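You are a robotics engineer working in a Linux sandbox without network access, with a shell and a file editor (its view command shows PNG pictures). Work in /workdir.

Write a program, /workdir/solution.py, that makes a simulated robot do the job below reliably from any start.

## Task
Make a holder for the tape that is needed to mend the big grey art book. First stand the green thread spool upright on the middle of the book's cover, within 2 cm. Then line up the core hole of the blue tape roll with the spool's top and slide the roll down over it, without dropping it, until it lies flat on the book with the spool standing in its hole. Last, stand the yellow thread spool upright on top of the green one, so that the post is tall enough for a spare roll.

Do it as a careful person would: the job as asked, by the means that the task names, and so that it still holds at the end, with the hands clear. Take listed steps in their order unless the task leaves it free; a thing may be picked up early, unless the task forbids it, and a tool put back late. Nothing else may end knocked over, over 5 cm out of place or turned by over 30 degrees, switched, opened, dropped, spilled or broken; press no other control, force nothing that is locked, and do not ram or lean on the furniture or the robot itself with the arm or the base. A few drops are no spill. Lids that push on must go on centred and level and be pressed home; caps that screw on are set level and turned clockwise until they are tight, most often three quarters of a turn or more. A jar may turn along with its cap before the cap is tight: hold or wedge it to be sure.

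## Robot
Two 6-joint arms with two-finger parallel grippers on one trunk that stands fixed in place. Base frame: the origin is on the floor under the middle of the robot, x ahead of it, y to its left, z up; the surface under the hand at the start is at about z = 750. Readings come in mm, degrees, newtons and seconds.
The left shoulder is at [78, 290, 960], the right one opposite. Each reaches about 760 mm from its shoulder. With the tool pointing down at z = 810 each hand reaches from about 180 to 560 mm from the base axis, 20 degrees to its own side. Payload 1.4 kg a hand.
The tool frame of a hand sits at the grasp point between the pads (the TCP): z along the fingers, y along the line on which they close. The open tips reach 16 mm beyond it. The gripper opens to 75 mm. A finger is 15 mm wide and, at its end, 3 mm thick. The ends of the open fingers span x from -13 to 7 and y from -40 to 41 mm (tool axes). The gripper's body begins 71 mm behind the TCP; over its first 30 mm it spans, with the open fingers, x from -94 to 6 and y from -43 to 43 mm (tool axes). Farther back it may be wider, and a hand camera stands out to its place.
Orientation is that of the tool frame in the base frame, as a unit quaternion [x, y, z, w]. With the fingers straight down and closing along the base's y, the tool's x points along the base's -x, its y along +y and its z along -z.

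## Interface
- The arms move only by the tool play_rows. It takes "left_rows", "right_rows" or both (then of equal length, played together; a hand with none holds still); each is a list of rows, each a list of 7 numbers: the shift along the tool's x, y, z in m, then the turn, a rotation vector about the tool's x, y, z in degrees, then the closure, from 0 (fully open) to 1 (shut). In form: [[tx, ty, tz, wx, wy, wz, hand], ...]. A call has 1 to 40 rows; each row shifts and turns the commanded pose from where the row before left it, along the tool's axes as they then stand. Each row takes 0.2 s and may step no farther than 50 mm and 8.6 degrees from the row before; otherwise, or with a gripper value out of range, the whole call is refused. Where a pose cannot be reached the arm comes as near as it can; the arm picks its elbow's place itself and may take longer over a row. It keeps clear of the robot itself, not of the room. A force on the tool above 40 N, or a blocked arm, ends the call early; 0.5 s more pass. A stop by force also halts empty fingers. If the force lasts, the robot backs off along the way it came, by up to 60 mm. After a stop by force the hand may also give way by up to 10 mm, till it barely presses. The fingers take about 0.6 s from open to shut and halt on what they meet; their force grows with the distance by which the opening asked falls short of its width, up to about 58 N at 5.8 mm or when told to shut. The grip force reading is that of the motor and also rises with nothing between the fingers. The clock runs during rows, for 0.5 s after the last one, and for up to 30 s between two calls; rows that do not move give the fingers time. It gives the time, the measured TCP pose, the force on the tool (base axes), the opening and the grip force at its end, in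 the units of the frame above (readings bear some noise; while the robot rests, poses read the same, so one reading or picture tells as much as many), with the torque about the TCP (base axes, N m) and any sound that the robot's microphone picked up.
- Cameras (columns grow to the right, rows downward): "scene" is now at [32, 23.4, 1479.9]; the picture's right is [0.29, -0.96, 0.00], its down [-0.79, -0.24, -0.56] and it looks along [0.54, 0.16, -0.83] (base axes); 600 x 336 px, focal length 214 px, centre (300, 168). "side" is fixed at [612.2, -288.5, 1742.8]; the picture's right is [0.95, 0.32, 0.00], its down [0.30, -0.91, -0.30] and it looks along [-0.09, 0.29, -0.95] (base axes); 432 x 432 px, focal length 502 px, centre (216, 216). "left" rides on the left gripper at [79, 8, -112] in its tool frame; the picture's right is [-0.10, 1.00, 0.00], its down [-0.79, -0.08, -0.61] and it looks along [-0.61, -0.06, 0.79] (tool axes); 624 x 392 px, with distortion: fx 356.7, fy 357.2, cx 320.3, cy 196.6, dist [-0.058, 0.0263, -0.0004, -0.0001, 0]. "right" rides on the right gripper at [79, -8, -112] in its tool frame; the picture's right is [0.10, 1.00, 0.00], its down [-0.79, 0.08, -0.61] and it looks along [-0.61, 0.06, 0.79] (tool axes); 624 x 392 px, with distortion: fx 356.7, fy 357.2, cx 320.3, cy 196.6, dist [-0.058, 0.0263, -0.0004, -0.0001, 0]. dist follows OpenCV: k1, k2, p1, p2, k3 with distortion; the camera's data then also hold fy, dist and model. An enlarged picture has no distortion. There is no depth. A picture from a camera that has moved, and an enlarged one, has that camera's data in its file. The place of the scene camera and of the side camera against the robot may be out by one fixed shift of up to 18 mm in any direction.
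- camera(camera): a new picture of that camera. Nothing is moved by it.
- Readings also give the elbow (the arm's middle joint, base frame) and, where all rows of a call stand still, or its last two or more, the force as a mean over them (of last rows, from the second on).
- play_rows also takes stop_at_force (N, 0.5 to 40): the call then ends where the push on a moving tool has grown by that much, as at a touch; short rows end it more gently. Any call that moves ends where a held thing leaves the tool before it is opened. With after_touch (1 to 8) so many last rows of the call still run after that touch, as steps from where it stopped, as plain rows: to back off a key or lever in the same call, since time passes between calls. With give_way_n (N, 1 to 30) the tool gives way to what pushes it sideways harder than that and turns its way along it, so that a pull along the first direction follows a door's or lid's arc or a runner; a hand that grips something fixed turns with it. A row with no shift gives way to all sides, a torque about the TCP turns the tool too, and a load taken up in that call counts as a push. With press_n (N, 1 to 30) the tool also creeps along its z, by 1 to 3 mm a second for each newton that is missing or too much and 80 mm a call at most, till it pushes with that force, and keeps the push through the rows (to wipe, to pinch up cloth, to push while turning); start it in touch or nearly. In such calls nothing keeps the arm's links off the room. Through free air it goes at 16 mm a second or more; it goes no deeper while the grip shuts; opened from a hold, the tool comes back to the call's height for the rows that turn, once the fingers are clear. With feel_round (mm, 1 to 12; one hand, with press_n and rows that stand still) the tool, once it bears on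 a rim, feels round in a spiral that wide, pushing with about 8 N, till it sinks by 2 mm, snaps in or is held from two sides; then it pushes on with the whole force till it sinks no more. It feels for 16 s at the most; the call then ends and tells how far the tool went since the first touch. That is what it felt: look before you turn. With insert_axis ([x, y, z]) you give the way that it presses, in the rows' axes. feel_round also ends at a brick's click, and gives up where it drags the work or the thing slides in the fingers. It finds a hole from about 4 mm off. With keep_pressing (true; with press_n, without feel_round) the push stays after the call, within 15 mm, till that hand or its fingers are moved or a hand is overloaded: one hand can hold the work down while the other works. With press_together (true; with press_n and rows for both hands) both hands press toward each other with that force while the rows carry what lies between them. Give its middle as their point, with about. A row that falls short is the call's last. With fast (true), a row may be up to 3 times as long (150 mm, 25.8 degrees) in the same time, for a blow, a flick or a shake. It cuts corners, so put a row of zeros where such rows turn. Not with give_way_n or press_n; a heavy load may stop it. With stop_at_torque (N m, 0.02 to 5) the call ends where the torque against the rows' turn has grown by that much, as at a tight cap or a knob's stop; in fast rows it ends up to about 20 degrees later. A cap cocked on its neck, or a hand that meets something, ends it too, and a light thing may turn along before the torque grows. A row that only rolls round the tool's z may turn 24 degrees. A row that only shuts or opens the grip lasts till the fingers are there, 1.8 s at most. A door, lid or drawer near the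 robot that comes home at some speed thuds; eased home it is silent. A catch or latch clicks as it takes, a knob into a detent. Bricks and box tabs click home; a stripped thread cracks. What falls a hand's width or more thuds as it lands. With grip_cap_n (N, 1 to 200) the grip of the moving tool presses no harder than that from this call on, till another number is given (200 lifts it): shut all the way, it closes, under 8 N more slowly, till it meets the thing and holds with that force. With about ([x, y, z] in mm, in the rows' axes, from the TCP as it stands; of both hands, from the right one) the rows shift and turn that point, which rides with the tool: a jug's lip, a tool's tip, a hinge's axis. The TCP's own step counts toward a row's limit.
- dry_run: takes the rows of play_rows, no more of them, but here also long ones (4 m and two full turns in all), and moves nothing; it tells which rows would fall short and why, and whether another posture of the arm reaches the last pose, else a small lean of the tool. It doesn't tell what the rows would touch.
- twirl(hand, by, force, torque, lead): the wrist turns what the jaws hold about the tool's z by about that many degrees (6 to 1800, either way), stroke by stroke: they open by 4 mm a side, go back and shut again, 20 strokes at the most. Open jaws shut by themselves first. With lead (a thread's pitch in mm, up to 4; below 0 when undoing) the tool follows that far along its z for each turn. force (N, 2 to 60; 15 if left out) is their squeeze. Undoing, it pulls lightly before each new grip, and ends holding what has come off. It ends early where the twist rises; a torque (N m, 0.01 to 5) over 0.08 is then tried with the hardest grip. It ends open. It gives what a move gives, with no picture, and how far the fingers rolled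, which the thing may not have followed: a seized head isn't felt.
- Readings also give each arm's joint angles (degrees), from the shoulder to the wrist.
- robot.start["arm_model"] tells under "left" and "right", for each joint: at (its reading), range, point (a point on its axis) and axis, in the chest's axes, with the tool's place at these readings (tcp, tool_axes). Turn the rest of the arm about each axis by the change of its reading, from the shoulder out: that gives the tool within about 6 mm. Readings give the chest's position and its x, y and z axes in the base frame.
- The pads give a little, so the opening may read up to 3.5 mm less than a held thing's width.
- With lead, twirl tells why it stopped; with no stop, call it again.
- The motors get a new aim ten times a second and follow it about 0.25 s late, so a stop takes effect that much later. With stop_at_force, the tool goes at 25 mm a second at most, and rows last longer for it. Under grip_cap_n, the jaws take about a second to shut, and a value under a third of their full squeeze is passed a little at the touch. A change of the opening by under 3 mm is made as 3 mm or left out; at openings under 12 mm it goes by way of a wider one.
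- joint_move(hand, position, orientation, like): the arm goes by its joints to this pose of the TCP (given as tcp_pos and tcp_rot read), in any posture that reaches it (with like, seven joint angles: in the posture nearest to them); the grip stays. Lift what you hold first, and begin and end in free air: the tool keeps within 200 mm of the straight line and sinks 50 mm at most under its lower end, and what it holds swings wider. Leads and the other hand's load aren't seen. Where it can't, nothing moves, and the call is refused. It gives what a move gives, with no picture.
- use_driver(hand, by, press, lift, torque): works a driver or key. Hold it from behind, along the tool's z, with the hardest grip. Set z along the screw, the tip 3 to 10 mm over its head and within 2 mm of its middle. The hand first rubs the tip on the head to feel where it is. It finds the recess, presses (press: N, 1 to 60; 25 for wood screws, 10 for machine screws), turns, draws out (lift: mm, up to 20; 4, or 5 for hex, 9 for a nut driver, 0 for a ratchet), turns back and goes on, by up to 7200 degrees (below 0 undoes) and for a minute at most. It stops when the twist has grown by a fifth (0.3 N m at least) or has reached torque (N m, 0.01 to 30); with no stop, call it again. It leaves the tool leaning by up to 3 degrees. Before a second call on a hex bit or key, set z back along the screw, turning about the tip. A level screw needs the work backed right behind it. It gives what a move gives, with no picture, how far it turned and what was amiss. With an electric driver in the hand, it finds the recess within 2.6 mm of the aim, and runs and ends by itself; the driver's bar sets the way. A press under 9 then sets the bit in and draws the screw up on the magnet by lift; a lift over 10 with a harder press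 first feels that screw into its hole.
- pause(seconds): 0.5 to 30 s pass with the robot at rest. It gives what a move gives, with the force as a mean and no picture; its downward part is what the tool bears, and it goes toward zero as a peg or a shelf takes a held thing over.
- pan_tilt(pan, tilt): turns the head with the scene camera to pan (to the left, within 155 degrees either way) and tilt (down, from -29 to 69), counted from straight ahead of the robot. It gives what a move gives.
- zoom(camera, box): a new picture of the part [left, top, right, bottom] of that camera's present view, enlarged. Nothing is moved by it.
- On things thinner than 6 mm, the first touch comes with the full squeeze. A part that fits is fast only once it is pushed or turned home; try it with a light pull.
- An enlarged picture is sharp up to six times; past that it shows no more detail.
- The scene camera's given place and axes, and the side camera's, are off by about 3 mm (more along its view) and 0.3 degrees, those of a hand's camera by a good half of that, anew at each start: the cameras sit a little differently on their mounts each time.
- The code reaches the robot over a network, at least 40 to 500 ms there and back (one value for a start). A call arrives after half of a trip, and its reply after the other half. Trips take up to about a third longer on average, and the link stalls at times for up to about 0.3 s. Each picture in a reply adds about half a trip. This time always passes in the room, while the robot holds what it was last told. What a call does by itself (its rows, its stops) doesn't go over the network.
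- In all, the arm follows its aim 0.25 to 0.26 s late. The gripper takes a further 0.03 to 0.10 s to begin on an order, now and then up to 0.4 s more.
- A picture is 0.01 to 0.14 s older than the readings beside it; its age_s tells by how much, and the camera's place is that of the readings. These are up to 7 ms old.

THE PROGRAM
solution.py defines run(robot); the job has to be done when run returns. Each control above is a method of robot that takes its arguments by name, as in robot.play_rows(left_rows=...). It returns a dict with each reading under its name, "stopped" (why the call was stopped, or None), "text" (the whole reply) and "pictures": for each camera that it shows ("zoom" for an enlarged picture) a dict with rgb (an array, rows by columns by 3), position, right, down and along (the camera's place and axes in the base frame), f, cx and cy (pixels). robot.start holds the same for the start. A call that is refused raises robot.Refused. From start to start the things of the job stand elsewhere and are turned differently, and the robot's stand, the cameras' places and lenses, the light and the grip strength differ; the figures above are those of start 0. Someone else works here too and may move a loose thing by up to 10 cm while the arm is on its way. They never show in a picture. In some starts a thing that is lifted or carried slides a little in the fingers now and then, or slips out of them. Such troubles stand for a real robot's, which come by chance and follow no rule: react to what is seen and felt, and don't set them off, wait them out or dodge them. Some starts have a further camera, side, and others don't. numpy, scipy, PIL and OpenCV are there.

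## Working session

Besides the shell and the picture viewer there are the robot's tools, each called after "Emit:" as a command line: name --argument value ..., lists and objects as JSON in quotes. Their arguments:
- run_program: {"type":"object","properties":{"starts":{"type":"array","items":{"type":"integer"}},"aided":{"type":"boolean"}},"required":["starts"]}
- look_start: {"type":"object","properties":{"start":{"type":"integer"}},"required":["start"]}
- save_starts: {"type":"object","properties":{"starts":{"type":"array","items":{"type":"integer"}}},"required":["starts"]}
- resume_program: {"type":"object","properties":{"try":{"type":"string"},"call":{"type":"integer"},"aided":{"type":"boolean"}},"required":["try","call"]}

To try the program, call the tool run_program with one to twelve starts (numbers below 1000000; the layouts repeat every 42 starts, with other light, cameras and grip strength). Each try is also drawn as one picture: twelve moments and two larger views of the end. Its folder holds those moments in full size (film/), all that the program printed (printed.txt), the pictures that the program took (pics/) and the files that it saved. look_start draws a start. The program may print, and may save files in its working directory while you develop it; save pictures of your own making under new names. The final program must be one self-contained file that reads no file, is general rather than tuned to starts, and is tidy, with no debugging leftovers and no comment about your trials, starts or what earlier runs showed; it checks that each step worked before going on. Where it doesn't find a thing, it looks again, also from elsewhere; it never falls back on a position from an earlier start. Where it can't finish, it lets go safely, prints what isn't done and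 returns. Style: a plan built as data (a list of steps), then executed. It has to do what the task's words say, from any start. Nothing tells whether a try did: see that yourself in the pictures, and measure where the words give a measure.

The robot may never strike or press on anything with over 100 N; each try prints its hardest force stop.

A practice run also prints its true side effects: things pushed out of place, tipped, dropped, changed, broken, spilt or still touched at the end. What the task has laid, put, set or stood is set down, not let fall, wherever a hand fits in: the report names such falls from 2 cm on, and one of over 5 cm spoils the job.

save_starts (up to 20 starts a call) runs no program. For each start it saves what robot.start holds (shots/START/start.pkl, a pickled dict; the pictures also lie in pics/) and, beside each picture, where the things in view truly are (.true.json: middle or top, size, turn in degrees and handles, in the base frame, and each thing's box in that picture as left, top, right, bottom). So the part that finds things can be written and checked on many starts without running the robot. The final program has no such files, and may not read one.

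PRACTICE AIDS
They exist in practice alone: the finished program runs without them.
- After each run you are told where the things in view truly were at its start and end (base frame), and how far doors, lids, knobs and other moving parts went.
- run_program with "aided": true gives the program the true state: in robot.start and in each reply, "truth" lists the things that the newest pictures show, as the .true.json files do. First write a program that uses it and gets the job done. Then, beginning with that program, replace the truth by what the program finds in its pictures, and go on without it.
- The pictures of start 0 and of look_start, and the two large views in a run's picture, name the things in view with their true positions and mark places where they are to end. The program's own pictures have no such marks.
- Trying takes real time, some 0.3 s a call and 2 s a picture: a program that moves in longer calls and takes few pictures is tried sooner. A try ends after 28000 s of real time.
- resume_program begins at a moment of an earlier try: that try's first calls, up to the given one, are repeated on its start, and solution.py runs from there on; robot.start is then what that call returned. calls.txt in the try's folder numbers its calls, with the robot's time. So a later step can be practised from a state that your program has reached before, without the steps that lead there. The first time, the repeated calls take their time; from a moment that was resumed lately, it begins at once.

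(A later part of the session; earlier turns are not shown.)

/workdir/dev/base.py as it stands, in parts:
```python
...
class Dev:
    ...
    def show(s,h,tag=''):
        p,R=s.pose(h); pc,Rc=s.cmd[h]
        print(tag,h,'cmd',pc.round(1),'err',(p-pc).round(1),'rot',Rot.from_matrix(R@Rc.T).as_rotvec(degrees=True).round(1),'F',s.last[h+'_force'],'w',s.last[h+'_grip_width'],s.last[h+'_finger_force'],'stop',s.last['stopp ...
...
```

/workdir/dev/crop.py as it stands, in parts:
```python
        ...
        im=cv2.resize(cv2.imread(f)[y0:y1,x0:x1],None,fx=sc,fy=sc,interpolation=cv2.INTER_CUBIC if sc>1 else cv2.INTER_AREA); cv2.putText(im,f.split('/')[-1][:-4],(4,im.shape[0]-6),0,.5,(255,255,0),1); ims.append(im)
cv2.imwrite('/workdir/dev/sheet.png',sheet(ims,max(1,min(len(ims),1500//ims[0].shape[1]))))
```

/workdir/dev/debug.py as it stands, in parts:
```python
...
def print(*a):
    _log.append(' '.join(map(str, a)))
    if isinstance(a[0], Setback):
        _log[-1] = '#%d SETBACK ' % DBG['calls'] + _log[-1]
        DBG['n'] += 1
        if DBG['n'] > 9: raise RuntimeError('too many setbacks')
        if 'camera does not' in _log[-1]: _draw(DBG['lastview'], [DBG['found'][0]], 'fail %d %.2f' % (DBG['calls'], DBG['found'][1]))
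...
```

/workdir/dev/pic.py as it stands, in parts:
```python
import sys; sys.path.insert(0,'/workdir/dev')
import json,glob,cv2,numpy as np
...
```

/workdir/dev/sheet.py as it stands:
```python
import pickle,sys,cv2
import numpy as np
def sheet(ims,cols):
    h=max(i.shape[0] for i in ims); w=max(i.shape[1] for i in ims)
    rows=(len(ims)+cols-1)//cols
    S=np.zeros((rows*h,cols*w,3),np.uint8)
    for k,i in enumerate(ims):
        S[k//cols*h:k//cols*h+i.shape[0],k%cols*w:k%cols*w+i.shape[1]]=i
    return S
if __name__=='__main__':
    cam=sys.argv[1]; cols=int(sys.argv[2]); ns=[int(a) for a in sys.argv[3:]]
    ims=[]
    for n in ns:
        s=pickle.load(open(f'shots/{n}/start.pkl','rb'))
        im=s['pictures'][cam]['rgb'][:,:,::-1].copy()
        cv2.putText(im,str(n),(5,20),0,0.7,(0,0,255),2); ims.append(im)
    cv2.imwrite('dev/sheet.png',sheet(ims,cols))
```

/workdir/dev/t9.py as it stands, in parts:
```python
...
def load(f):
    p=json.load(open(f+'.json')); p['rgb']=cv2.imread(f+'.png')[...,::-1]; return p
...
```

```bash
cd /workdir && cat runs/023_start147/dbg.txt | cut -c1-200; sed -n '/#41 PULL/,/#53 PULL/p' runs/023_start129/dbg.txt | cut -c1-170; echo; sed -n '/#9 TAKE/,/#148 TAKE/p' runs/023_start148/dbg.txt | grep -v "book sides" | cut -c1-150
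```

```text
   #1 l n20 at (200.8 520.5 998.5) lag (0.9 -0.4 -1.5) d374 F (6.6 -0.5 2.9) w75.1/0 
   #2 r n9 at (199.6 -519.7 1000.6) lag (-0.5 -0.2 0.6) d374 F (4.3 1.0 2.0) w75.1/0 
#9 SURVEY book (632.0 190.0 785.8 0.4) green (72.3 -204.5 -9.1) yellow (-136.6 -295.2 -9.0) tape (114.8 -373.7 -23.9)
Not done: stand the green spool on the middle of the book; slide the tape roll down over the green spool; stand the yellow spool on top of the green one
#41 PULL tape right cost 20.3 pitch 50 yaw -5 d496 hold (-6.6 0.0 31.4)
   #42 r n2 at (200.2 -519.6 999.9) lag (-0.2 0.4 -0.1) d374 F (0.2 0.5 -0.2) w0.0/46 
   #43 r n19 at (632.9 -146.4 931.9) lag (-2.8 -1.3 1.9) d448 F (-10.5 -1.5 -1.6) w0.0/45 
   #44 r n4 at (637.8 -145.0 872.4) lag (2.3 -1.2 9.1) d429 F (-4.1 -0.1 1.9) w0.0/46 
  book sides (1.0 0.8 0.8 1.0)
  #45 refresh False
#46 SETBACK the hand camera does not find the tape roll where it was
   #47 r n3 at (634.8 -145.6 893.1) lag (-0.7 -1.0 -10.2) d440 F (1.3 -0.1 -2.6) w0.0/46 
   #48 r n19 at (200.1 -517.5 999.4) lag (-2.0 1.4 -0.6) d374 F (-0.4 1.2 0.0) w0.0/45 
#53 SURVEY book (672.1 188.7 793.4 92.1) green (4.1 6.0 26.8) yellow (-155.4 -285.0 -9.0) tape (66.8 -314.9 -23.8)
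#53 PULL tape right cost 20.3 pitch 50 yaw -5 d496 hold (-6.6 0.0 31.4)

#9 TAKE green left cost 0.0 pitch 42 yaw 5 d317 hold (4.3 0.0 -1.1)
   #10 l n2 at (199.5 518.2 1000.2) lag (-1.8 -0.5 0.2) d374 F (-2.5 -0.3 -1.8) w75.1/0 
   #11 l n18 at (413.7 128.1 931.1) lag (-1.6 0.4 1.1) d307 F (-6.7 0.7 -0.6) w75.1/0 
   #12 l n3 at (417.1 125.9 876.5) lag (2.4 -0.1 5.0) d277 F (-0.5 0.9 1.2) w75.1/0 
  #13 refresh False
  #14 see green s0.93 moved (0.3 -15.4 11.3) rel (59.8 -8.2 -85.6) lean (1.2 5.4)
   #15 l n4 at (445.6 103.3 839.8) lag (-3.1 2.2 0.5) d284 F (-5.1 1.8 2.3) w75.1/0 
  #16 see green s0.98 moved (-2.3 -3.6 2.7) rel (22.0 -3.5 -46.1) lean (1.6 5.5)
   #17 l n4 at (467.7 88.3 796.6) lag (-2.5 1.9 1.4) d301 F (-4.7 0.6 2.7) w75.1/0 
  #18 see green s1.00 moved (-0.5 -1.4 -0.0) rel (-5.0 -1.7 -3.0) lean (1.6 5.8)
   #19 l n2 at (469.0 86.8 796.8) lag (-0.7 1.2 1.6) d301 F (-2.3 -0.6 0.2) w31.0/54 
   #20 l n5 at (467.1 88.4 835.7) lag (-3.1 1.7 -9.5) d310 F (2.9 0.2 -3.0) w31.0/53 
  #21 held green s0.95 rel (-7.8 -0.3 -2.2) tilt (0.3 -0.3) 
#21 PUT green (534.7 312.6 815.7) bias (-11.3 -17.2 14.0) GOAL
   #22 l n10 at (529.0 294.3 877.5) lag (-2.1 -0.4 2.3) d330 F (-5.0 -1.1 -0.3) w31.0/53 
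   #23 l n1 at (528.7 295.1 873.7) lag (-2.4 0.4 1.7) d329 F (-3.1 -1.3 0.2) w31.0/53 
  #24 refresh False
  #25 held green s0.98 rel (-7.2 1.3 -2.1) tilt (-0.2 -0.1) 
   #26 l n3 at (533.8 294.6 852.8) lag (0.8 1.1 4.7) d324 F (-0.3 0.3 2.1) w31.0/53 
   #27 l n2 at (530.6 292.8 839.4) lag (0.9 -0.1 5.2) d317 F (-0.8 -0.6 3.1) w31.0/53 
  touch, expected at 831.8
   #28 l n1 at (529.8 292.6 836.1) lag (0.1 -0.3 4.9) d317 F (0.8 0.9 2.4) w31.0/53 
   #29 l n1 at (529.7 292.9 832.6) lag (0.0 -0.0 4.4) d316 F (-1.0 0.3 1.6) w31.0/53 
   #30 l n1 at (530.8 293.3 830.2) lag (1.1 0.4 5.0) d315 F (0.0 -0.4 1.9) w31.0/52 
   #31 l n1 at (532.1 293.3 830.1) lag (2.4 0.4 7.9) d315 F (-0.8 0.3 2.6) w31.0/53 
#31 LETGO
   #32 l n2 at (531.5 293.4 828.2) lag (1.8 0.5 6.0) d315 F (-1.5 0.1 1.7) w65.8/0 
   #33 l n6 at (526.8 293.3 899.1) lag (-2.9 0.3 -8.1) d342 F (-0.2 0.8 -2.4) w65.8/0 
   #34 l n15 at (198.9 520.3 999.0) lag (-0.3 1.1 -1.0) d357 F (-2.8 -0.2 -3.8) w65.8/0 
#39 SURVEY book (534.6 312.5 788.9 89.7) green (-0.8 -13.9 26.8) yellow (-50.3 -432.6 -9.1) tape (229.3 -277.2 -23.8)
#39 TAKE green left cost 0.0 pitch 42 yaw 0 d337 hold (4.3 0.0 -1.1)
   #40 l n2 at (198.9 520.3 999.3) lag (-0.3 1.1 -0.7) d357 F (-2.5 0.4 -2.3) w74.8/0 
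   #41 l n15 at (456.5 280.3 928.7) lag (-3.3 -0.3 -1.3) d285 F (-3.7 0.5 1.5) w74.8/0 
   #42 l n1 at (461.6 280.4 926.8) lag (1.8 0.0 5.4) d280 F (-0.9 -0.2 2.2) w74.8/0 
  #43 refresh False
  #44 see green s0.96 moved (6.8 16.5 -3.0) rel (67.5 20.4 -100.1) lean (1.5 5.3)
   #45 l n5 at (508.1 296.4 875.7) lag (-1.2 -1.2 1.0) d307 F (-7.8 -0.5 0.1) w74.8/0 
  #46 see green s1.00 moved (-4.4 -0.0 1.5) rel (17.6 1.2 -47.5) lean (1.1 5.8)
   #47 l n4 at (528.2 297.3 831.1) lag (-2.7 -1.4 1.9) d313 F (-3.7 -0.5 0.7) w74.8/0 
  #48 see green s1.00 moved (0.2 -0.8 -0.0) rel (-2.3 -0.6 -2.9) lean (1.3 6.4)
   #49 l n2 at (529.2 297.3 830.8) lag (-1.7 -1.4 1.6) d313 F (-3.2 -0.6 0.8) w31.3/53 
   #50 l n5 at (526.1 297.7 869.3) lag (-4.8 -1.0 -9.9) d327 F (0.1 0.3 -2.9) w31.3/53 
  #51 held green s0.88 rel (-4.2 1.8 -2.1) tilt (1.5 -0.5) 
#51 PUT green (534.6 312.5 815.9) bias (-7.9 -1.9 12.5) GOAL
   #52 l n2 at (531.1 308.8 872.3) lag (0.2 -0.1 1.7) d322 F (3.2 -0.2 1.1) w31.3/53 
  #53 refresh False
  #54 held green s1.00 rel (-4.8 1.6 -2.1) tilt (-1.5 -0.3) 
   #55 l n3 at (530.2 309.0 849.0) lag (-1.2 -0.2 2.4) d322 F (-1.7 -0.5 2.0) w31.3/53 
   #56 l n2 at (533.7 309.9 839.5) lag (0.8 0.5 4.5) d320 F (0.2 -1.2 2.4) w31.3/53 
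  touch, expected at 830.4
   #57 l n1 at (533.6 309.8 836.8) lag (0.7 0.4 4.8) d320 F (0.1 -0.9 1.8) w31.3/53 
   #58 l n1 at (533.5 309.7 832.6) lag (0.6 0.3 3.6) d319 F (0.6 0.2 1.1) w31.3/53 
   #59 l n1 at (534.4 309.9 831.1) lag (1.5 0.5 5.1) d318 F (0.9 -0.9 1.6) w31.3/53 
   #60 l n1 at (535.4 309.7 830.3) lag (2.5 0.3 7.3) d318 F (1.0 0.1 1.8) w31.3/53 
#60 LETGO
   #61 l n2 at (535.5 309.4 830.1) lag (2.6 -0.0 7.1) d318 F (-1.5 -0.2 2.0) w66.4/0 
   #62 l n6 at (530.5 309.2 899.6) lag (-2.4 -0.1 -8.4) d345 F (-0.0 -0.9 -2.9) w66.4/0 
   #63 l n14 at (200.2 519.2 998.9) lag (-0.6 -0.6 -1.1) d355 F (-3.4 -0.9 -2.2) w66.4/0 
#68 SURVEY book (534.8 312.6 788.6 89.7) green (5.8 0.2 26.8) yellow (-50.2 -432.8 -9.1) tape (229.4 -277.3 -23.8)
#68 PULL tape left cost 13.2 pitch 54 yaw 1 d537 hold (-4.0 0.0 30.4)
   #69 l n2 at (199.8 519.5 998.4) lag (-0.5 -0.1 -1.6) d355 F (-1.3 0.5 -1.4) w0.0/40 
   #70 l n20 at (655.0 72.9 935.7) lag (-1.1 2.5 5.7) d449 F (-11.2 -0.0 -0.4) w0.0/40 
   #71 l n4 at (656.8 70.9 875.1) lag (1.3 1.3 9.2) d436 F (0.9 0.9 1.6) w0.0/40 
  #73 refresh False
  #74 see tape s1.00 moved (-1.1 -8.5 8.7) rel (105.3 -7.8 -89.1) lean (2.1 6.6)
   #75 l n4 at (699.8 46.0 845.8) lag (0.3 2.2 7.7) d482 F (-11.9 0.3 1.3) w0.0/40 
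  #76 see tape s0.99 moved (0.8 -3.2 1.7) rel (57.0 -2.5 -58.1) lean (2.1 6.5)
   #77 l n4 at (745.0 24.0 855.2) lag (20.3 1.9 60.6) d511 F (-14.7 -1.4 8.1) w0.0/40 
#78 SETBACK the hand camera does not find the tape roll where it was
   #79 l n3 at (720.1 33.7 817.8) lag (-6.4 1.6 -16.8) d512 F (-14.6 1.1 -1.4) w0.0/40 
  !! 80 play_rows stopped in row 2 (left hand): the force on the tool passed its limit at 40 N (the readings are from after the stop); the commanded p
   #80 l n25 at (719.3 34.3 818.7) lag (0.0 0.0 0.0) d509 F (2.0 0.9 -0.7) w0.0/0 
#86 SURVEY book (535.5 313.5 787.5 89.7) green (5.8 -0.2 26.8) yellow (-50.3 -433.8 -9.1) tape (217.5 -273.1 -23.8)
#86 PULL tape left cost 11.3 pitch 54 yaw 1 d525 hold (-4.0 0.0 30.4)
   #87 l n2 at (199.0 520.4 999.4) lag (-0.2 1.1 -0.6) d374 F (4.8 -0.3 2.4) w0.0/0 
   #88 l n21 at (639.1 65.1 935.8) lag (-0.5 0.6 5.8) d437 F (-11.1 1.3 -0.1) w0.0/0 
   #89 l n3 at (640.1 63.8 884.3) lag (0.9 -0.2 9.2) d424 F (0.9 0.6 2.3) w0.0/0 
  #91 refresh False
  #92 see tape s1.00 moved (-2.8 1.9 -0.3) rel (104.0 6.3 -97.9) lean (2.0 6.5)
   #93 l n5 at (686.7 48.3 845.1) lag (1.2 -1.2 6.6) d468 F (-11.3 -0.2 1.3) w0.0/0 
  #94 see tape s0.99 moved (1.2 1.2 0.9) rel (56.2 4.1 -57.9) lean (2.1 6.5)
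   #95 l n4 at (716.0 38.8 806.8) lag (2.6 -2.3 11.6) d496 F (-15.2 -0.7 2.0) w0.0/0 
  #96 see tape s0.88 moved (2.5 -1.0 0.9) rel (28.0 0.9 -18.6) lean (2.0 6.4)
   #97 l n14 at (598.2 84.6 802.3) lag (6.2 0.7 7.1) d366 F (6.2 -1.0 -1.4) w0.0/0 
   #98 l n5 at (587.5 87.4 853.1) lag (-4.8 -0.7 -12.1) d371 F (1.1 0.9 -3.4) w0.0/0 
   #99 l n21 at (198.7 519.4 998.1) lag (-1.2 0.8 -1.9) d356 F (-4.8 -2.0 -3.7) w0.0/0 
#104 SURVEY book (533.7 311.4 790.2 89.7) green (5.6 0.7 26.8) yellow (-50.2 -431.2 -9.1) tape (104.7 -227.2 -23.9)
#104 TAKE tape left cost 1.4 pitch 41 yaw -5 d473 hold (8.3 48.0 3.4)
   #105 l n2 at (198.7 519.8 998.7) lag (-0.9 1.0 -1.3) d356 F (-0.1 -1.0 1.2) w53.9/0 
   #106 l n19 at (549.7 65.5 933.1) lag (-2.3 2.5 3.1) d414 F (-9.7 0.3 -0.9) w53.9/0 
   #107 l n3 at (553.8 63.4 896.0) lag (2.3 2.4 6.5) d399 F (-0.8 -0.7 2.1) w53.9/0 
  #109 refresh False
  #110 see tape s0.78 moved (-0.7 -0.8 -9.5) rel (61.8 40.0 -114.7) lean (1.4 6.0)
   #111 l n5 at (580.3 42.0 836.0) lag (-3.8 0.8 1.8) d425 F (-7.9 0.9 2.0) w53.9/0 
  #112 see tape s0.98 moved (0.3 -2.6 0.2) rel (28.4 45.7 -54.4) lean (1.3 6.2)
   #113 l n4 at (608.5 26.6 793.0) lag (-1.0 2.1 5.2) d448 F (-8.5 -0.1 1.1) w53.9/0 
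  #114 see tape s0.91 moved (0.6 -1.8 0.4) rel (-3.2 45.1 -11.1) lean (1.3 6.2)
   #115 l n2 at (609.3 25.9 793.0) lag (0.0 1.8 5.2) d448 F (-6.5 -0.4 1.7) w18.8/53 
   #116 l n5 at (601.0 29.6 818.3) lag (-9.1 1.4 -19.5) d454 F (-0.2 1.5 -2.8) w18.8/52 
  #117 held tape s0.92 rel (7.2 47.1 -11.1) tilt (2.2 -0.4) 
#117 PUT tape (539.3 312.1 802.7) bias (-12.7 -15.8 15.6) GOAL
   #118 l n16 at (418.0 318.5 923.1) lag (-3.5 -1.6 -4.7) d257 F (7.2 -0.8 -0.3) w18.8/53 
   #119 l n1 at (418.1 318.7 912.6) lag (-3.4 -1.4 1.1) d247 F (-0.2 -1.5 2.5) w18.8/53 
  #120 refresh False
  #121 held tape s0.88 rel (6.6 47.4 -11.9) tilt (0.9 0.2) 
#121 SETBACK the hand camera does not find the green spool where it was
   #122 l n3 at (416.2 319.3 942.4) lag (-5.3 -0.7 -9.1) d273 F (0.0 0.4 -2.9) w18.8/53 
#122 PUT tape (539.3 312.1 802.7) bias (-12.7 -15.8 15.6) GOAL
   #123 l n4 at (421.8 338.8 911.6) lag (-4.8 1.5 -0.4) d257 F (-0.9 0.2 1.3) w18.8/53 
  #124 refresh False
  #125 held tape s0.89 rel (16.1 45.0 -12.3) tilt (1.1 0.2) 
#125 SETBACK the hand camera does not find the green spool where it was
   #126 l n3 at (421.7 337.9 941.6) lag (-5.0 0.6 -10.4) d282 F (0.1 -0.3 -3.0) w18.8/53 
#126 PUT tape (539.3 312.1 802.7) bias (-12.7 -15.8 15.6) GOAL
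   #127 l n3 at (421.5 337.9 911.5) lag (-5.2 0.7 -0.7) d257 F (0.6 0.3 1.9) w18.8/53 
  #128 refresh False
  #129 held tape s0.89 rel (15.8 44.9 -11.4) tilt (1.0 0.2) 
#129 SETBACK the hand camera does not find the green spool where it was
   #130 l n3 at (420.9 337.3 942.3) lag (-5.9 0.1 -9.9) d282 F (0.4 0.3 -3.3) w18.8/53 
#130 PUT tape (424.0 104.0 766.7) bias (-12.7 -15.8 15.6) 
   #131 l n12 at (372.2 60.3 858.6) lag (-8.3 1.4 -4.7) d258 F (-3.9 0.5 0.8) w18.8/53 
   #132 l n2 at (377.3 57.0 833.8) lag (-2.3 1.9 0.5) d247 F (-1.2 0.2 1.8) w18.8/53 
  #133 refresh False
  #134 held tape s0.93 rel (5.2 46.9 -11.4) tilt (0.6 0.4) 
   #135 l n3 at (378.0 54.8 811.3) lag (-3.2 2.1 0.4) d245 F (-0.4 0.2 3.0) w18.8/53 
   #136 l n2 at (377.6 53.2 799.8) lag (-3.4 0.7 -0.2) d244 F (-0.3 0.2 1.9) w18.8/53 
  touch, expected at 793.4
   #137 l n1 at (377.6 53.1 796.8) lag (-3.3 0.7 -0.2) d243 F (0.6 0.6 1.5) w18.8/53 
   #138 l n1 at (377.3 52.0 793.7) lag (-2.9 -0.4 -0.3) d243 F (-0.4 0.6 1.3) w18.8/53 
   #139 l n1 at (377.9 51.3 791.9) lag (-2.0 -0.6 0.9) d242 F (-1.9 2.2 3.6) w18.8/53 
   #140 l n1 at (380.0 50.5 791.4) lag (0.2 0.1 3.4) d242 F (-2.2 0.9 -1.4) w18.8/53 
#140 LETGO
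   #141 l n2 at (379.8 50.3 791.1) lag (0.1 -0.2 3.1) d242 F (-1.3 0.8 3.2) w30.7/0 
   #142 l n6 at (377.8 52.8 865.9) lag (-3.0 0.5 -7.1) d265 F (0.3 -0.3 -4.0) w30.7/0 
   #143 l n21 at (197.4 519.4 997.8) lag (-1.9 1.9 -2.2) d356 F (-3.2 -0.7 -3.8) w30.7/0 
#148 SURVEY book (534.4 312.2 789.3 89.9) green (5.7 0.4 26.8) yellow (-50.3 -432.2 -9.1) tape (-104.8 -209.3 -23.9)
#148 TAKE tape left cost 1.3 pitch 41 yaw 5 d281 hold (8.3 48.0 3.4)
```

```bash
cd /workdir && cat > dev/show.py <<'E'
import sys,cv2,glob; sys.path.insert(0,'/workdir/dev')
from sheet import sheet
# usage: show.py cols RUN_START:call ...
ims=[]
for a in sys.argv[2:]:
    r,k=a.split(':'); run,st=r.split('_')
    fs=sorted(glob.glob('/workdir/runs/%s_start%s/d%03d_*.jpg'%(run,st,int(k.rstrip('fsh')))))
    if k[-1] in 'fsh': fs=[f for f in fs if f.split('_')[-1][0]==k[-1]]
    for f in fs:
        im=cv2.imread(f); cv2.putText(im,a,(4,im.shape[0]-6),0,.6,(255,255,0),2); ims.append(im)
cv2.imwrite('/workdir/dev/sheet.png',sheet(ims,int(sys.argv[1])))
E
python3 dev/show.py 2 023_129:46f 023_148:78f 023_148:121f 023_148:163f 023_128:103f 023_148:76
```

```text
(no output)
```

View /workdir/dev/sheet.png

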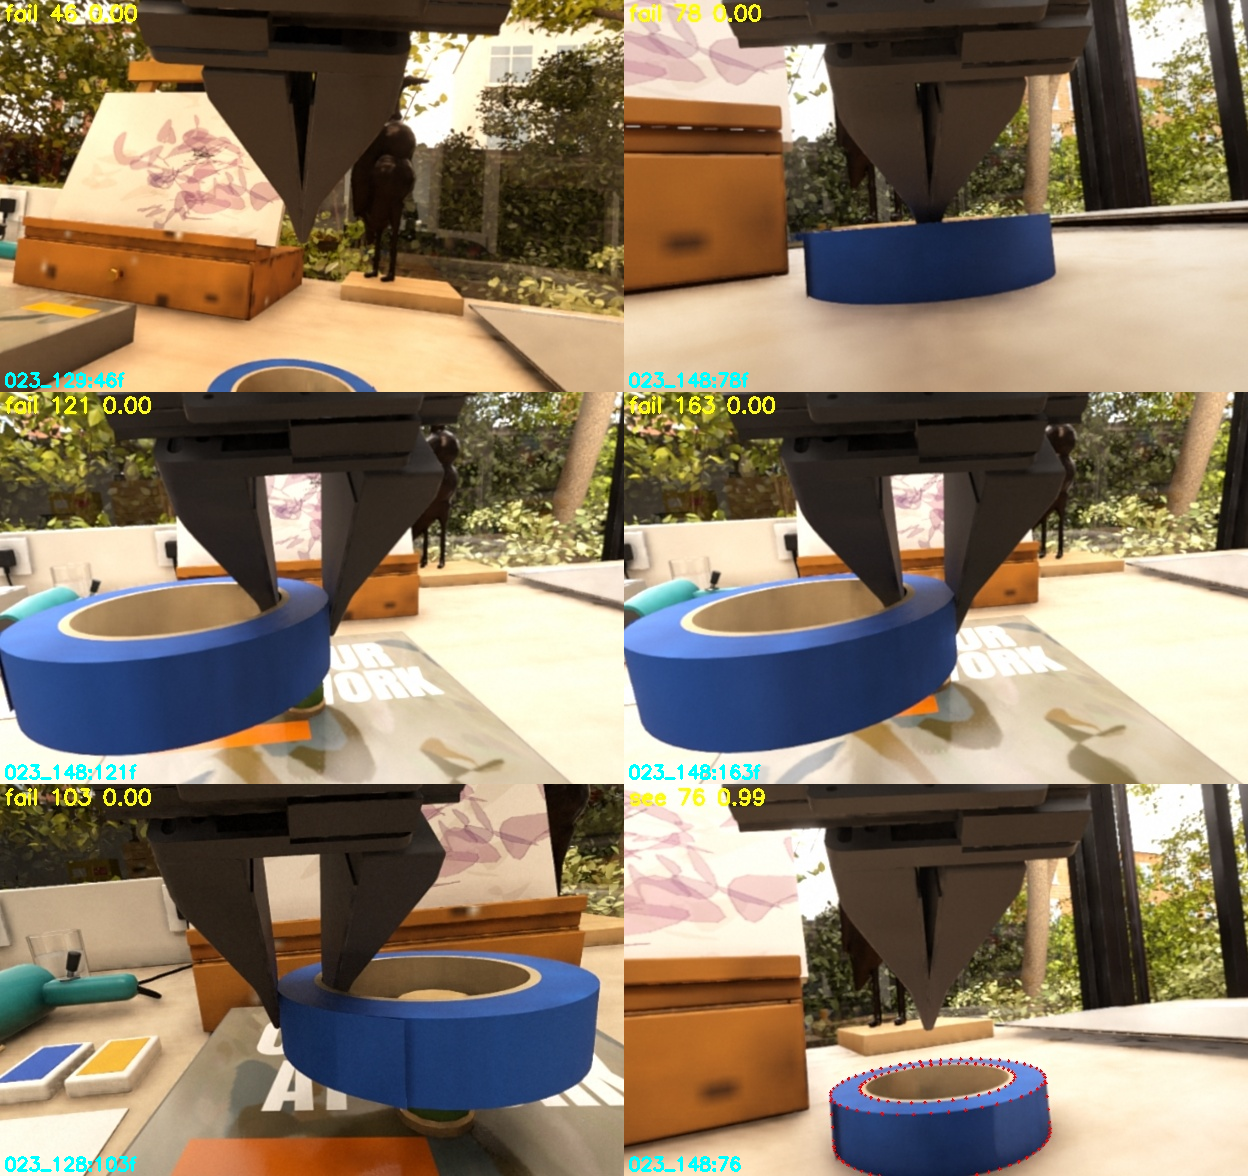

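```bash
cd /workdir && sed -n '/#158 TAKE/,/#220 TAKE/p' runs/023_start139/dbg.txt | grep -v "book sides" | cut -c1-150 | sed -n '12,62p'; sed -n '74,82p' runs/023_start148/calls.txt | cut -c1-250; ls runs/023_start148/pics | sed -n '30,50p' | tr '\n' ' '
```

```text
   #169 l n5 at (436.2 83.5 815.3) lag (-8.3 -0.9 -12.6) d258 F (0.4 -0.3 -5.5) w18.4/60 
  #170 held tape s0.95 rel (-1.4 48.0 -7.8) tilt (2.0 -0.6) 
#170 PUT tape (690.2 47.2 797.7) bias (-11.9 10.2 8.1) GOAL
   #171 l n8 at (612.9 138.4 891.2) lag (-4.6 -1.4 -4.9) d422 F (-9.4 -1.4 -0.8) w18.4/60 
  #172 refresh False
  #173 held tape s0.96 rel (15.5 44.7 -8.6) tilt (1.4 0.1) 
  #173 see green s1.00 moved (8.3 4.4 0.9) rel (93.9 -55.0 -70.0) lean (2.5 0.8)
   #174 l n9 at (656.0 17.8 886.3) lag (-4.6 1.2 -2.6) d498 F (-13.2 -0.3 -0.8) w18.4/60 
  #175 held tape s0.98 rel (9.2 46.7 -8.4) tilt (0.2 0.3) 
  #175 below s0.64 moved (-5.3 -5.7 0.4) MISS (3.6 1.4 16.8)
   #176 l n2 at (645.5 14.1 862.9) lag (-7.3 2.5 -20.6) d491 F (8.5 0.5 -2.0) w18.4/60 
  #177 held tape s0.98 rel (8.1 46.7 -8.5) tilt (2.3 0.4) 
  #177 below s0.31 moved (2.4 0.7 0.4) MISS (-7.6 -7.3 -7.2)
   #178 l n1 at (655.7 8.9 886.5) lag (-1.9 2.8 2.4) d497 F (-4.8 -1.3 -1.1) w18.4/60 
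  #179 held tape s0.96 rel (8.7 46.8 -7.8) tilt (-0.5 0.3) 
  #179 below s0.57 moved (-4.3 -1.4 0.5) MISS (9.4 -6.0 16.6)
#179 SETBACK the tape roll does not come in line with the green spool
   #180 l n3 at (653.9 9.8 923.8) lag (-3.9 2.9 -0.3) d507 F (-9.5 -0.6 -2.6) w18.4/60 
#180 PUT tape (690.2 47.2 797.7) bias (-2.6 12.1 9.0) GOAL
   #181 l n6 at (619.5 143.5 877.7) lag (-8.8 1.0 -18.6) d439 F (9.6 0.8 -2.1) w18.4/60 
  #182 refresh False
  #183 held tape s0.95 rel (15.1 44.9 -9.7) tilt (3.8 0.1) 
  #183 see green s0.90 moved (-1.5 0.9 3.5) rel (86.7 -61.9 -53.0) lean (1.8 0.7)
   #184 l n2 at (620.6 143.2 899.7) lag (-7.6 1.0 -21.6) d446 F (2.1 -0.9 -4.8) w18.4/60 
   #185 l n9 at (658.6 15.4 889.8) lag (-3.2 1.6 -2.9) d501 F (-14.6 -0.7 -2.2) w18.4/60 
  #186 held tape s0.96 rel (9.1 46.6 -8.6) tilt (-0.0 0.4) 
  #186 below s0.45 moved (-10.4 -6.9 -0.3) MISS (13.7 0.8 17.2)
   #187 l n2 at (638.8 15.9 866.4) lag (-6.1 2.2 -20.2) d485 F (16.2 3.3 -2.3) w18.4/60 
  #188 held tape s0.96 rel (7.8 46.6 -8.4) tilt (2.3 0.3) 
  #188 below s0.50 moved (5.2 0.2 -0.1) MISS (-10.7 -7.6 -5.9)
   #189 l n1 at (650.5 10.5 888.9) lag (-2.5 2.7 2.6) d494 F (-9.8 -0.8 -1.3) w18.4/60 
  #190 held tape s0.98 rel (8.5 47.1 -8.2) tilt (-0.3 0.1) 
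  #190 below s0.50 moved (-5.6 -0.8 -0.4) MISS (9.0 -5.9 17.2)
#190 SETBACK the tape roll does not come in line with the green spool
   #191 l n3 at (649.3 10.6 926.2) lag (-3.6 2.3 -0.1) d504 F (-11.0 -0.4 -2.4) w18.4/60 
#191 PUT tape (690.2 47.2 797.7) bias (-3.9 13.4 12.5) GOAL
   #192 l n6 at (621.1 141.5 882.4) lag (-4.8 -1.2 -17.9) d439 F (8.0 1.0 -0.4) w18.4/60 
  #193 refresh False
  #194 held tape s0.95 rel (15.8 46.1 -9.6) tilt (3.2 0.4) 
  #194 see green s0.95 moved (0.8 -1.0 -0.4) rel (85.6 -61.2 -58.1) lean (1.8 0.6)
   #195 l n2 at (620.9 143.6 903.8) lag (-5.6 0.8 -21.5) d447 F (-0.7 -1.0 -4.1) w18.4/60 
   #196 l n10 at (656.0 13.2 888.8) lag (-3.5 0.9 -3.3) d501 F (-13.0 -0.0 -2.3) w18.4/60 
  #197 held tape s0.98 rel (8.8 46.4 -8.2) tilt (0.3 0.1) 
  #197 below s0.48 moved (-10.3 -6.4 -0.3) MISS (11.3 -2.1 17.2)
   #198 l n2 at (639.4 16.3 861.8) lag (-7.0 2.2 -23.8) d486 F (11.7 2.3 -1.3) w18.4/60 
  #199 held tape s0.98 rel (7.9 46.7 -6.6) tilt (2.4 0.1) 
  #199 below s0.57 moved (5.7 0.8 0.3) MISS (-11.7 -7.1 -8.6)
   #200 l n2 at (652.7 8.3 888.5) lag (-1.8 1.5 4.1) d496 F (-11.2 -0.7 -0.8) w18.4/60 
  #201 held tape s0.96 rel (7.1 47.1 -13.6) tilt (-0.2 0.0) 
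  #201 below s0.50 moved (-11.6 -1.1 -0.1) MISS (15.3 -6.9 11.2)
#201 SETBACK the tape roll does not come in line with the green spool
74 114.9 s camera
75 117.0 s play_rows
76 117.4 s camera
77 119.7 s play_rows
78 120.1 s camera
79 121.8 s play_rows
80 123.1 s play_rows
81 125.1 s joint_move
82 125.6 s zoom
026_left.png 029_zoom.json 029_zoom.png 031_left.json 031_left.png 043_zoom.json 043_zoom.png 044_zoom.json 044_zoom.png 046_zoom.json 046_zoom.png 047_zoom.json 047_zoom.png 048_zoom.json 048_zoom.png 053_zoom.json 053_zoom.png 054_left.json 054_left.png 056_left.json 056_left.png 
```

```bash
cd /workdir && sed -n '/#83 TAKE/,/#127 TAKE/p' runs/023_start128/dbg.txt | grep -v "book sides" | cut -c1-150 | sed -n '12,50p'; grep -h "lean" runs/023_*/dbg.txt runs/020_*/dbg.txt | sed 's/.*lean (//; s/)//' | awk '{a=int($1+100.5)-100; b=int($2+100.5)-100; A[a]++; B[b]++} END{for(k=-9;k<10;k++) print k, A[k], B[k]}'
```

```text
   #93 l n2 at (481.7 -73.3 779.4) lag (-0.3 1.2 3.2) d410 F (-4.3 -0.0 1.6) w18.6/58 
   #94 l n5 at (477.7 -69.1 807.5) lag (-6.1 1.7 -18.7) d416 F (0.6 0.2 -3.6) w18.6/58 
  #95 held tape s0.88 rel (-4.3 -44.9 -8.0) tilt (1.6 1.2) 
#95 PUT tape (642.2 111.2 797.1) bias (-7.3 1.5 8.9) GOAL
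   #96 l n8 at (525.5 86.9 878.4) lag (-5.8 -3.2 -18.6) d403 F (6.7 -0.9 -2.9) w18.6/58 
  #97 find green s0.00 {'standing_only': True} None
  #97 refresh False
  #98 held tape s0.88 rel (19.2 -38.6 -9.6) tilt (2.5 -0.3) 
  #98 see green s0.86 moved (8.7 -3.0 0.3) rel (97.5 65.9 -57.7) lean (-1.4 0.6)
   #99 l n2 at (526.6 89.1 904.1) lag (-5.7 -0.8 -17.9) d412 F (0.4 0.1 -3.5) w18.6/58 
   #100 l n10 at (640.7 157.0 885.6) lag (-4.1 0.1 -3.2) d482 F (-5.4 -0.2 -0.7) w18.6/58 
  #101 held tape s0.84 rel (11.8 -43.5 -9.0) tilt (0.8 -0.1) 
  #101 below s0.95 moved (-8.8 10.3 -0.9) MISS (7.4 -4.8 17.4)
   #102 l n2 at (630.7 171.8 859.6) lag (-8.0 -0.3 -22.6) d471 F (7.2 -0.5 -1.9) w18.6/58 
  #103 held tape s0.86 rel (10.2 -43.9 -10.0) tilt (3.2 -0.2) 
#103 SETBACK the hand camera does not find the green spool under the tape roll
   #104 l n3 at (635.1 170.3 902.3) lag (-3.4 -0.8 -19.9) d484 F (8.2 0.2 -1.4) w18.6/58 
#104 PUT tape (642.2 111.2 797.1) bias (-0.6 -4.9 9.3) GOAL
   #105 l n6 at (535.1 84.5 881.6) lag (-4.5 1.4 -16.0) d420 F (7.3 -0.5 -1.0) w18.6/58 
  #106 find green s0.00 {'standing_only': True} None
  #106 refresh False
  #107 held tape s0.87 rel (18.4 -41.3 -9.8) tilt (2.4 -0.3) 
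  #107 see green s0.88 moved (0.2 -1.2 -1.3) rel (88.2 62.6 -62.2) lean (-1.7 0.9)
   #108 l n2 at (534.1 85.0 903.5) lag (-5.6 1.4 -19.1) d430 F (0.2 0.6 -3.6) w18.6/58 
   #109 l n9 at (641.4 155.2 884.8) lag (-3.9 -0.6 -3.0) d481 F (-15.9 -0.0 -2.6) w18.6/58 
  #110 held tape s0.86 rel (11.9 -43.7 -9.2) tilt (0.6 -0.0) 
  #110 below s0.95 moved (-8.2 11.1 -0.6) MISS (7.9 -6.0 17.3)
   #111 l n2 at (632.8 171.3 860.7) lag (-6.3 -0.7 -20.8) d469 F (13.2 -1.3 -1.9) w18.6/58 
  #112 held tape s0.86 rel (10.8 -43.5 -10.1) tilt (2.8 -0.0) 
  #112 below s0.31 moved (2.0 -1.5 0.0) MISS (-6.7 9.5 -7.7)
   #113 l n2 at (641.2 168.9 862.7) lag (-2.4 0.5 -0.7) d470 F (-1.2 -1.3 0.1) w18.6/58 
   #114 l n3 at (636.7 169.4 840.6) lag (-3.1 1.2 1.2) d461 F (0.5 -0.1 0.8) w18.6/58 
   #115 l n2 at (637.8 167.8 822.6) lag (-2.4 0.5 1.3) d458 F (0.2 0.9 1.2) w18.6/59 
  touch, expected at 814.4
   #116 l n1 at (638.0 168.0 819.7) lag (-2.2 0.8 1.4) d458 F (-1.2 -0.6 0.4) w18.6/58 
   #117 l n1 at (638.4 168.0 816.4) lag (-1.8 0.9 1.1) d457 F (0.3 -0.0 1.5) w18.6/58 
   #118 l n1 at (639.0 167.0 814.3) lag (-1.0 0.0 2.0) d457 F (-0.6 -0.8 1.2) w18.6/58 
   #119 l n1 at (640.5 167.2 814.0) lag (0.4 0.5 4.7) d456 F (-0.2 0.6 1.4) w18.6/58 
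#119 LETGO
-9  
-8  
-7  
-6  
-5 2 1
-4 13 
-3 27 14
-2 24 25
-1 35 37
0 38 44
1 33 45
2 74 23
3 41 45
4 5 17
5  8
6  18
7  13
8  2
9  
```

```bash
cd /workdir && cat > dev/yaw.py <<'E'
import re,glob,sys,numpy as np
SH={'l':np.array([60,300.]),'r':np.array([60,-300.])}
def vec(s): return np.array([float(x) for x in s.split()])
def rot(a): return np.array([[np.cos(a),-np.sin(a)],[np.sin(a),np.cos(a)]])
for f in sorted(glob.glob('/workdir/runs/%s_*/dbg.txt'%sys.argv[1])):
    out={'l':[],'r':[]}; seq=[]; pos=None
    def flush(tag):
        if len(seq)>=2:
            (h1,p1,s),(h2,p2,_)=seq[0],seq[-1]
            a=h2-h1; b=(p1-h1)-(p2-h2)
            if np.linalg.norm(a)>40: out[s].append('%s%+.0f'%(tag,np.degrees(np.arctan2(b[0]*a[1]-b[1]*a[0],a@b))))
        seq.clear()
    mode=''
    for l in open(f):
        m=re.match(r'   #\d+ (\w) n\d+ at \(([^)]*)\)',l)
        if m: side=m[1]; pos=vec(m[2])[:2]; L=rot(np.arctan2(*(pos-SH[side])[::-1])); continue
        if re.search('TAKE|PULL|PUT|SETBACK|LETGO',l):
            flush(mode); mode={'TAKE':'t','PULL':'h','PUT':'P'}.get(l.split()[1],''); continue
        m=re.search(r'see (\w+) .*rel \(([^)]*)\)',l)
        if m: seq.append((pos,pos+L@vec(m[2])[:2],side))
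        m=re.search(r'below .*moved \(([^)]*)\)',l)
        if m and len(seq)==1 and 'green' in last:
            seq.append((pos,seq[0][1]+L@vec(m[1])[:2],side)); flush(mode)
        if ' see ' in l: last=l
    print(f.split('/')[-2],'L',' '.join(out['l']),'| R',' '.join(out['r']))
E
python3 dev/yaw.py 023; python3 dev/yaw.py 020; grep -h -E " d(50[3-9]|51)" runs/02[03]_*/dbg.txt | grep "^   #" | cut -c1-110
```

```text
023_start127 L t+0 t+0 P-1 t-1 | R t-3 t+0
023_start128 L t+4 t+4 P+6 P+6 t+5 | R h-4 t-3 t-114 t-5
023_start129 L t+1 | R 
023_start130 L t+1 t+1 P+2 t+2 | R t+1
023_start133 L t+1 t+0 P-0 t-1 | R t-6 t-4
023_start139 L t+115 t-3 t-2 P-3 P-5 P-5 t-3 P-3 P-4 P-5 t-3 P-3 t-3 | R t+3 t+2 h+1 t+3
023_start143 L t-5 t-2 P-3 t-4 | R t+5 t+3
023_start147 L  | R 
023_start148 L t-5 t+0 h-4 h+0 t-4 t-2 t-2 | R 
023_start152 L t+0 t+2 P+0 t-2 | R h+0 t-0
023_start161 L  | R t+94 t+2 h-1 t-0 P+1 t-1
023_start162 L  | R t-136 t-5 h+1 t-4 P-5 t-4
020_start0 L t+1 t+1 P+0 t-2 | R t+0
020_start16 L  | R t+1 t-0 P+1 t-0
020_start18 L t+3 t+1 | R t+2 t+1 t+3 P+1
020_start30 L t-1 t-1 P+1 t+1 | R t+1 t+1
020_start37 L  | R t+0 t-1 P-1 t+1
020_start9 L  | R t+2 h+3 t+2 P+2 t+3
   #48 r n4 at (739.0 -226.6 767.7) lag (2.6 3.4 7.2) d509 F (-15.9 -0.5 2.8) w53.9/0 
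   #50 r n2 at (739.1 -226.5 769.1) lag (2.7 3.5 8.6) d509 F (-2.0 0.2 1.1) w19.5/52 
   #51 r n5 at (726.4 -229.2 785.3) lag (-10.2 2.1 -25.2) d510 F (-10.9 0.5 -1.4) w19.5/52 
   #180 l n3 at (653.9 9.8 923.8) lag (-3.9 2.9 -0.3) d507 F (-9.5 -0.6 -2.6) w18.4/60 
   #191 l n3 at (649.3 10.6 926.2) lag (-3.6 2.3 -0.1) d504 F (-11.0 -0.4 -2.4) w18.4/60 
   #202 l n3 at (651.6 8.8 923.7) lag (-3.0 1.5 -0.7) d506 F (-11.9 0.0 -2.6) w18.4/60 
   #237 l n9 at (656.9 16.9 884.6) lag (-3.4 1.5 -3.3) d503 F (-17.1 -0.5 -2.4) w18.4/59 
   #243 l n3 at (652.2 10.9 916.1) lag (-5.3 2.0 -7.0) d512 F (-0.1 -0.3 -1.8) w18.4/61 
   #248 l n10 at (658.7 15.6 887.3) lag (-3.7 1.8 -2.9) d505 F (-13.5 -0.4 -1.5) w18.4/60 
   #254 l n3 at (651.1 12.5 923.4) lag (-3.4 2.2 -0.6) d508 F (2.2 -0.2 0.1) w18.4/60 
   #259 l n10 at (657.4 17.6 889.2) lag (-2.9 1.7 -2.8) d504 F (-14.3 -0.8 -1.5) w18.4/60 
   #265 l n3 at (645.7 14.0 922.7) lag (-4.0 3.1 -3.1) d505 F (-11.5 -0.7 -2.7) w18.4/60 
   #338 l n6 at (680.2 54.8 975.8) lag (-1.6 1.8 10.1) d510 F (-16.3 -0.1 -3.1) w66.2/0 
   #151 l n6 at (711.1 112.4 965.2) lag (-1.0 3.5 0.5) d506 F (-7.1 0.0 -2.5) w66.3/0 
   #77 l n4 at (745.0 24.0 855.2) lag (20.3 1.9 60.6) d511 F (-14.7 -1.4 8.1) w0.0/40 
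   #79 l n3 at (720.1 33.7 817.8) lag (-6.4 1.6 -16.8) d512 F (-14.6 1.1 -1.4) w0.0/40 
   #80 l n25 at (719.3 34.3 818.7) lag (0.0 0.0 0.0) d509 F (2.0 0.9 -0.7) w0.0/0 
   #60 r n4 at (768.5 -278.1 782.1) lag (2.9 2.1 9.7) d506 F (-11.7 0.2 3.1) w0.0/46 
   #128 r n6 at (674.0 -18.4 957.7) lag (0.9 0.1 10.2) d513 F (-4.2 -0.1 -0.8) w65.9/0 
   #65 r n4 at (718.4 -49.2 792.9) lag (-0.2 -2.2 8.1) d505 F (-16.3 0.3 3.6) w0.0/36 
```

```bash
cd /workdir && ls runs/023_start148/pics | grep left.json | tr '\n' ' '; ls runs/023_start148/film; for k in 076 078; do python3 -c "
import json;d=json.load(open('runs/023_start148/pics/${k}_left.json'));print({k:d[k] for k in d if k in('position','along','age_s')})"; done; cat dev/t6.py
```

```text
000_left.json 017_left.json 019_left.json 022_left.json 026_left.json 031_left.json 054_left.json 056_left.json 059_left.json 063_left.json 066_left.json 092_left.json 094_left.json 097_left.json 113_left.json 115_left.json 118_left.json 135_left.json 137_left.json 139_left.json 143_left.json 147_left.json 152_left.json 156_left.json 162_left.json 183_left.json 185_left.json 188_left.json 191_left.json 194_left.json 199_left.json 203_left.json 209_left.json 227_left.json 230_left.json 232_left.json 235_left.json 239_left.json 244_left.json 248_left.json 00_0s.png
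01_16s.png
02_40s.png
03_58s.png
04_82s.png
05_99s.png
06_127s.png
07_154s.png
08_193s.png
09_229s.png
10_283s.png
11_321s.png
from t4 import *
for S in scenes(map(int,sys.argv[1:])):
    tb,arms,v=mk(S); roll=tb.things['tape']; arm=arms[1]
    print('L',S['n']-42, level_length(roll.centre-SHOULDER['right']))
    tb=tb.without('green').without('yellow')
    for g in hooks():
        poses=poses_for(g.hold,roll); c=strain(tb,arm,poses,g.hold,0.0); d,room=posture('right',poses); k=c.argmin()
        print('  %.1f'%g.cost,g.hold.centre,'cost %.1f'%c.min(),'d %.0f'%d[k],'dmin %.0f'%d.min(), poses.position[k])Traceback (most recent call last):
  File "<string>", line 2, in <module>
    import json;d=json.load(open('runs/023_start148/pics/076_left.json'));print({k:d[k] for k in d if k in('position','along','age_s')})
                            ~~~~^^^^^^^^^^^^^^^^^^^^^^^^^^^^^^^^^^^^^^^^
FileNotFoundError: [Errno 2] No such file or directory: 'runs/023_start148/pics/076_left.json'
Traceback (most recent call last):
  File "<string>", line 2, in <module>
    import json;d=json.load(open('runs/023_start148/pics/078_left.json'));print({k:d[k] for k in d if k in('position','along','age_s')})
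                            ~~~~^^^^^^^^^^^^^^^^^^^^^^^^^^^^^^^^^^^^^^^^
FileNotFoundError: [Errno 2] No such file or directory: 'runs/023_start148/pics/078_left.json'
```

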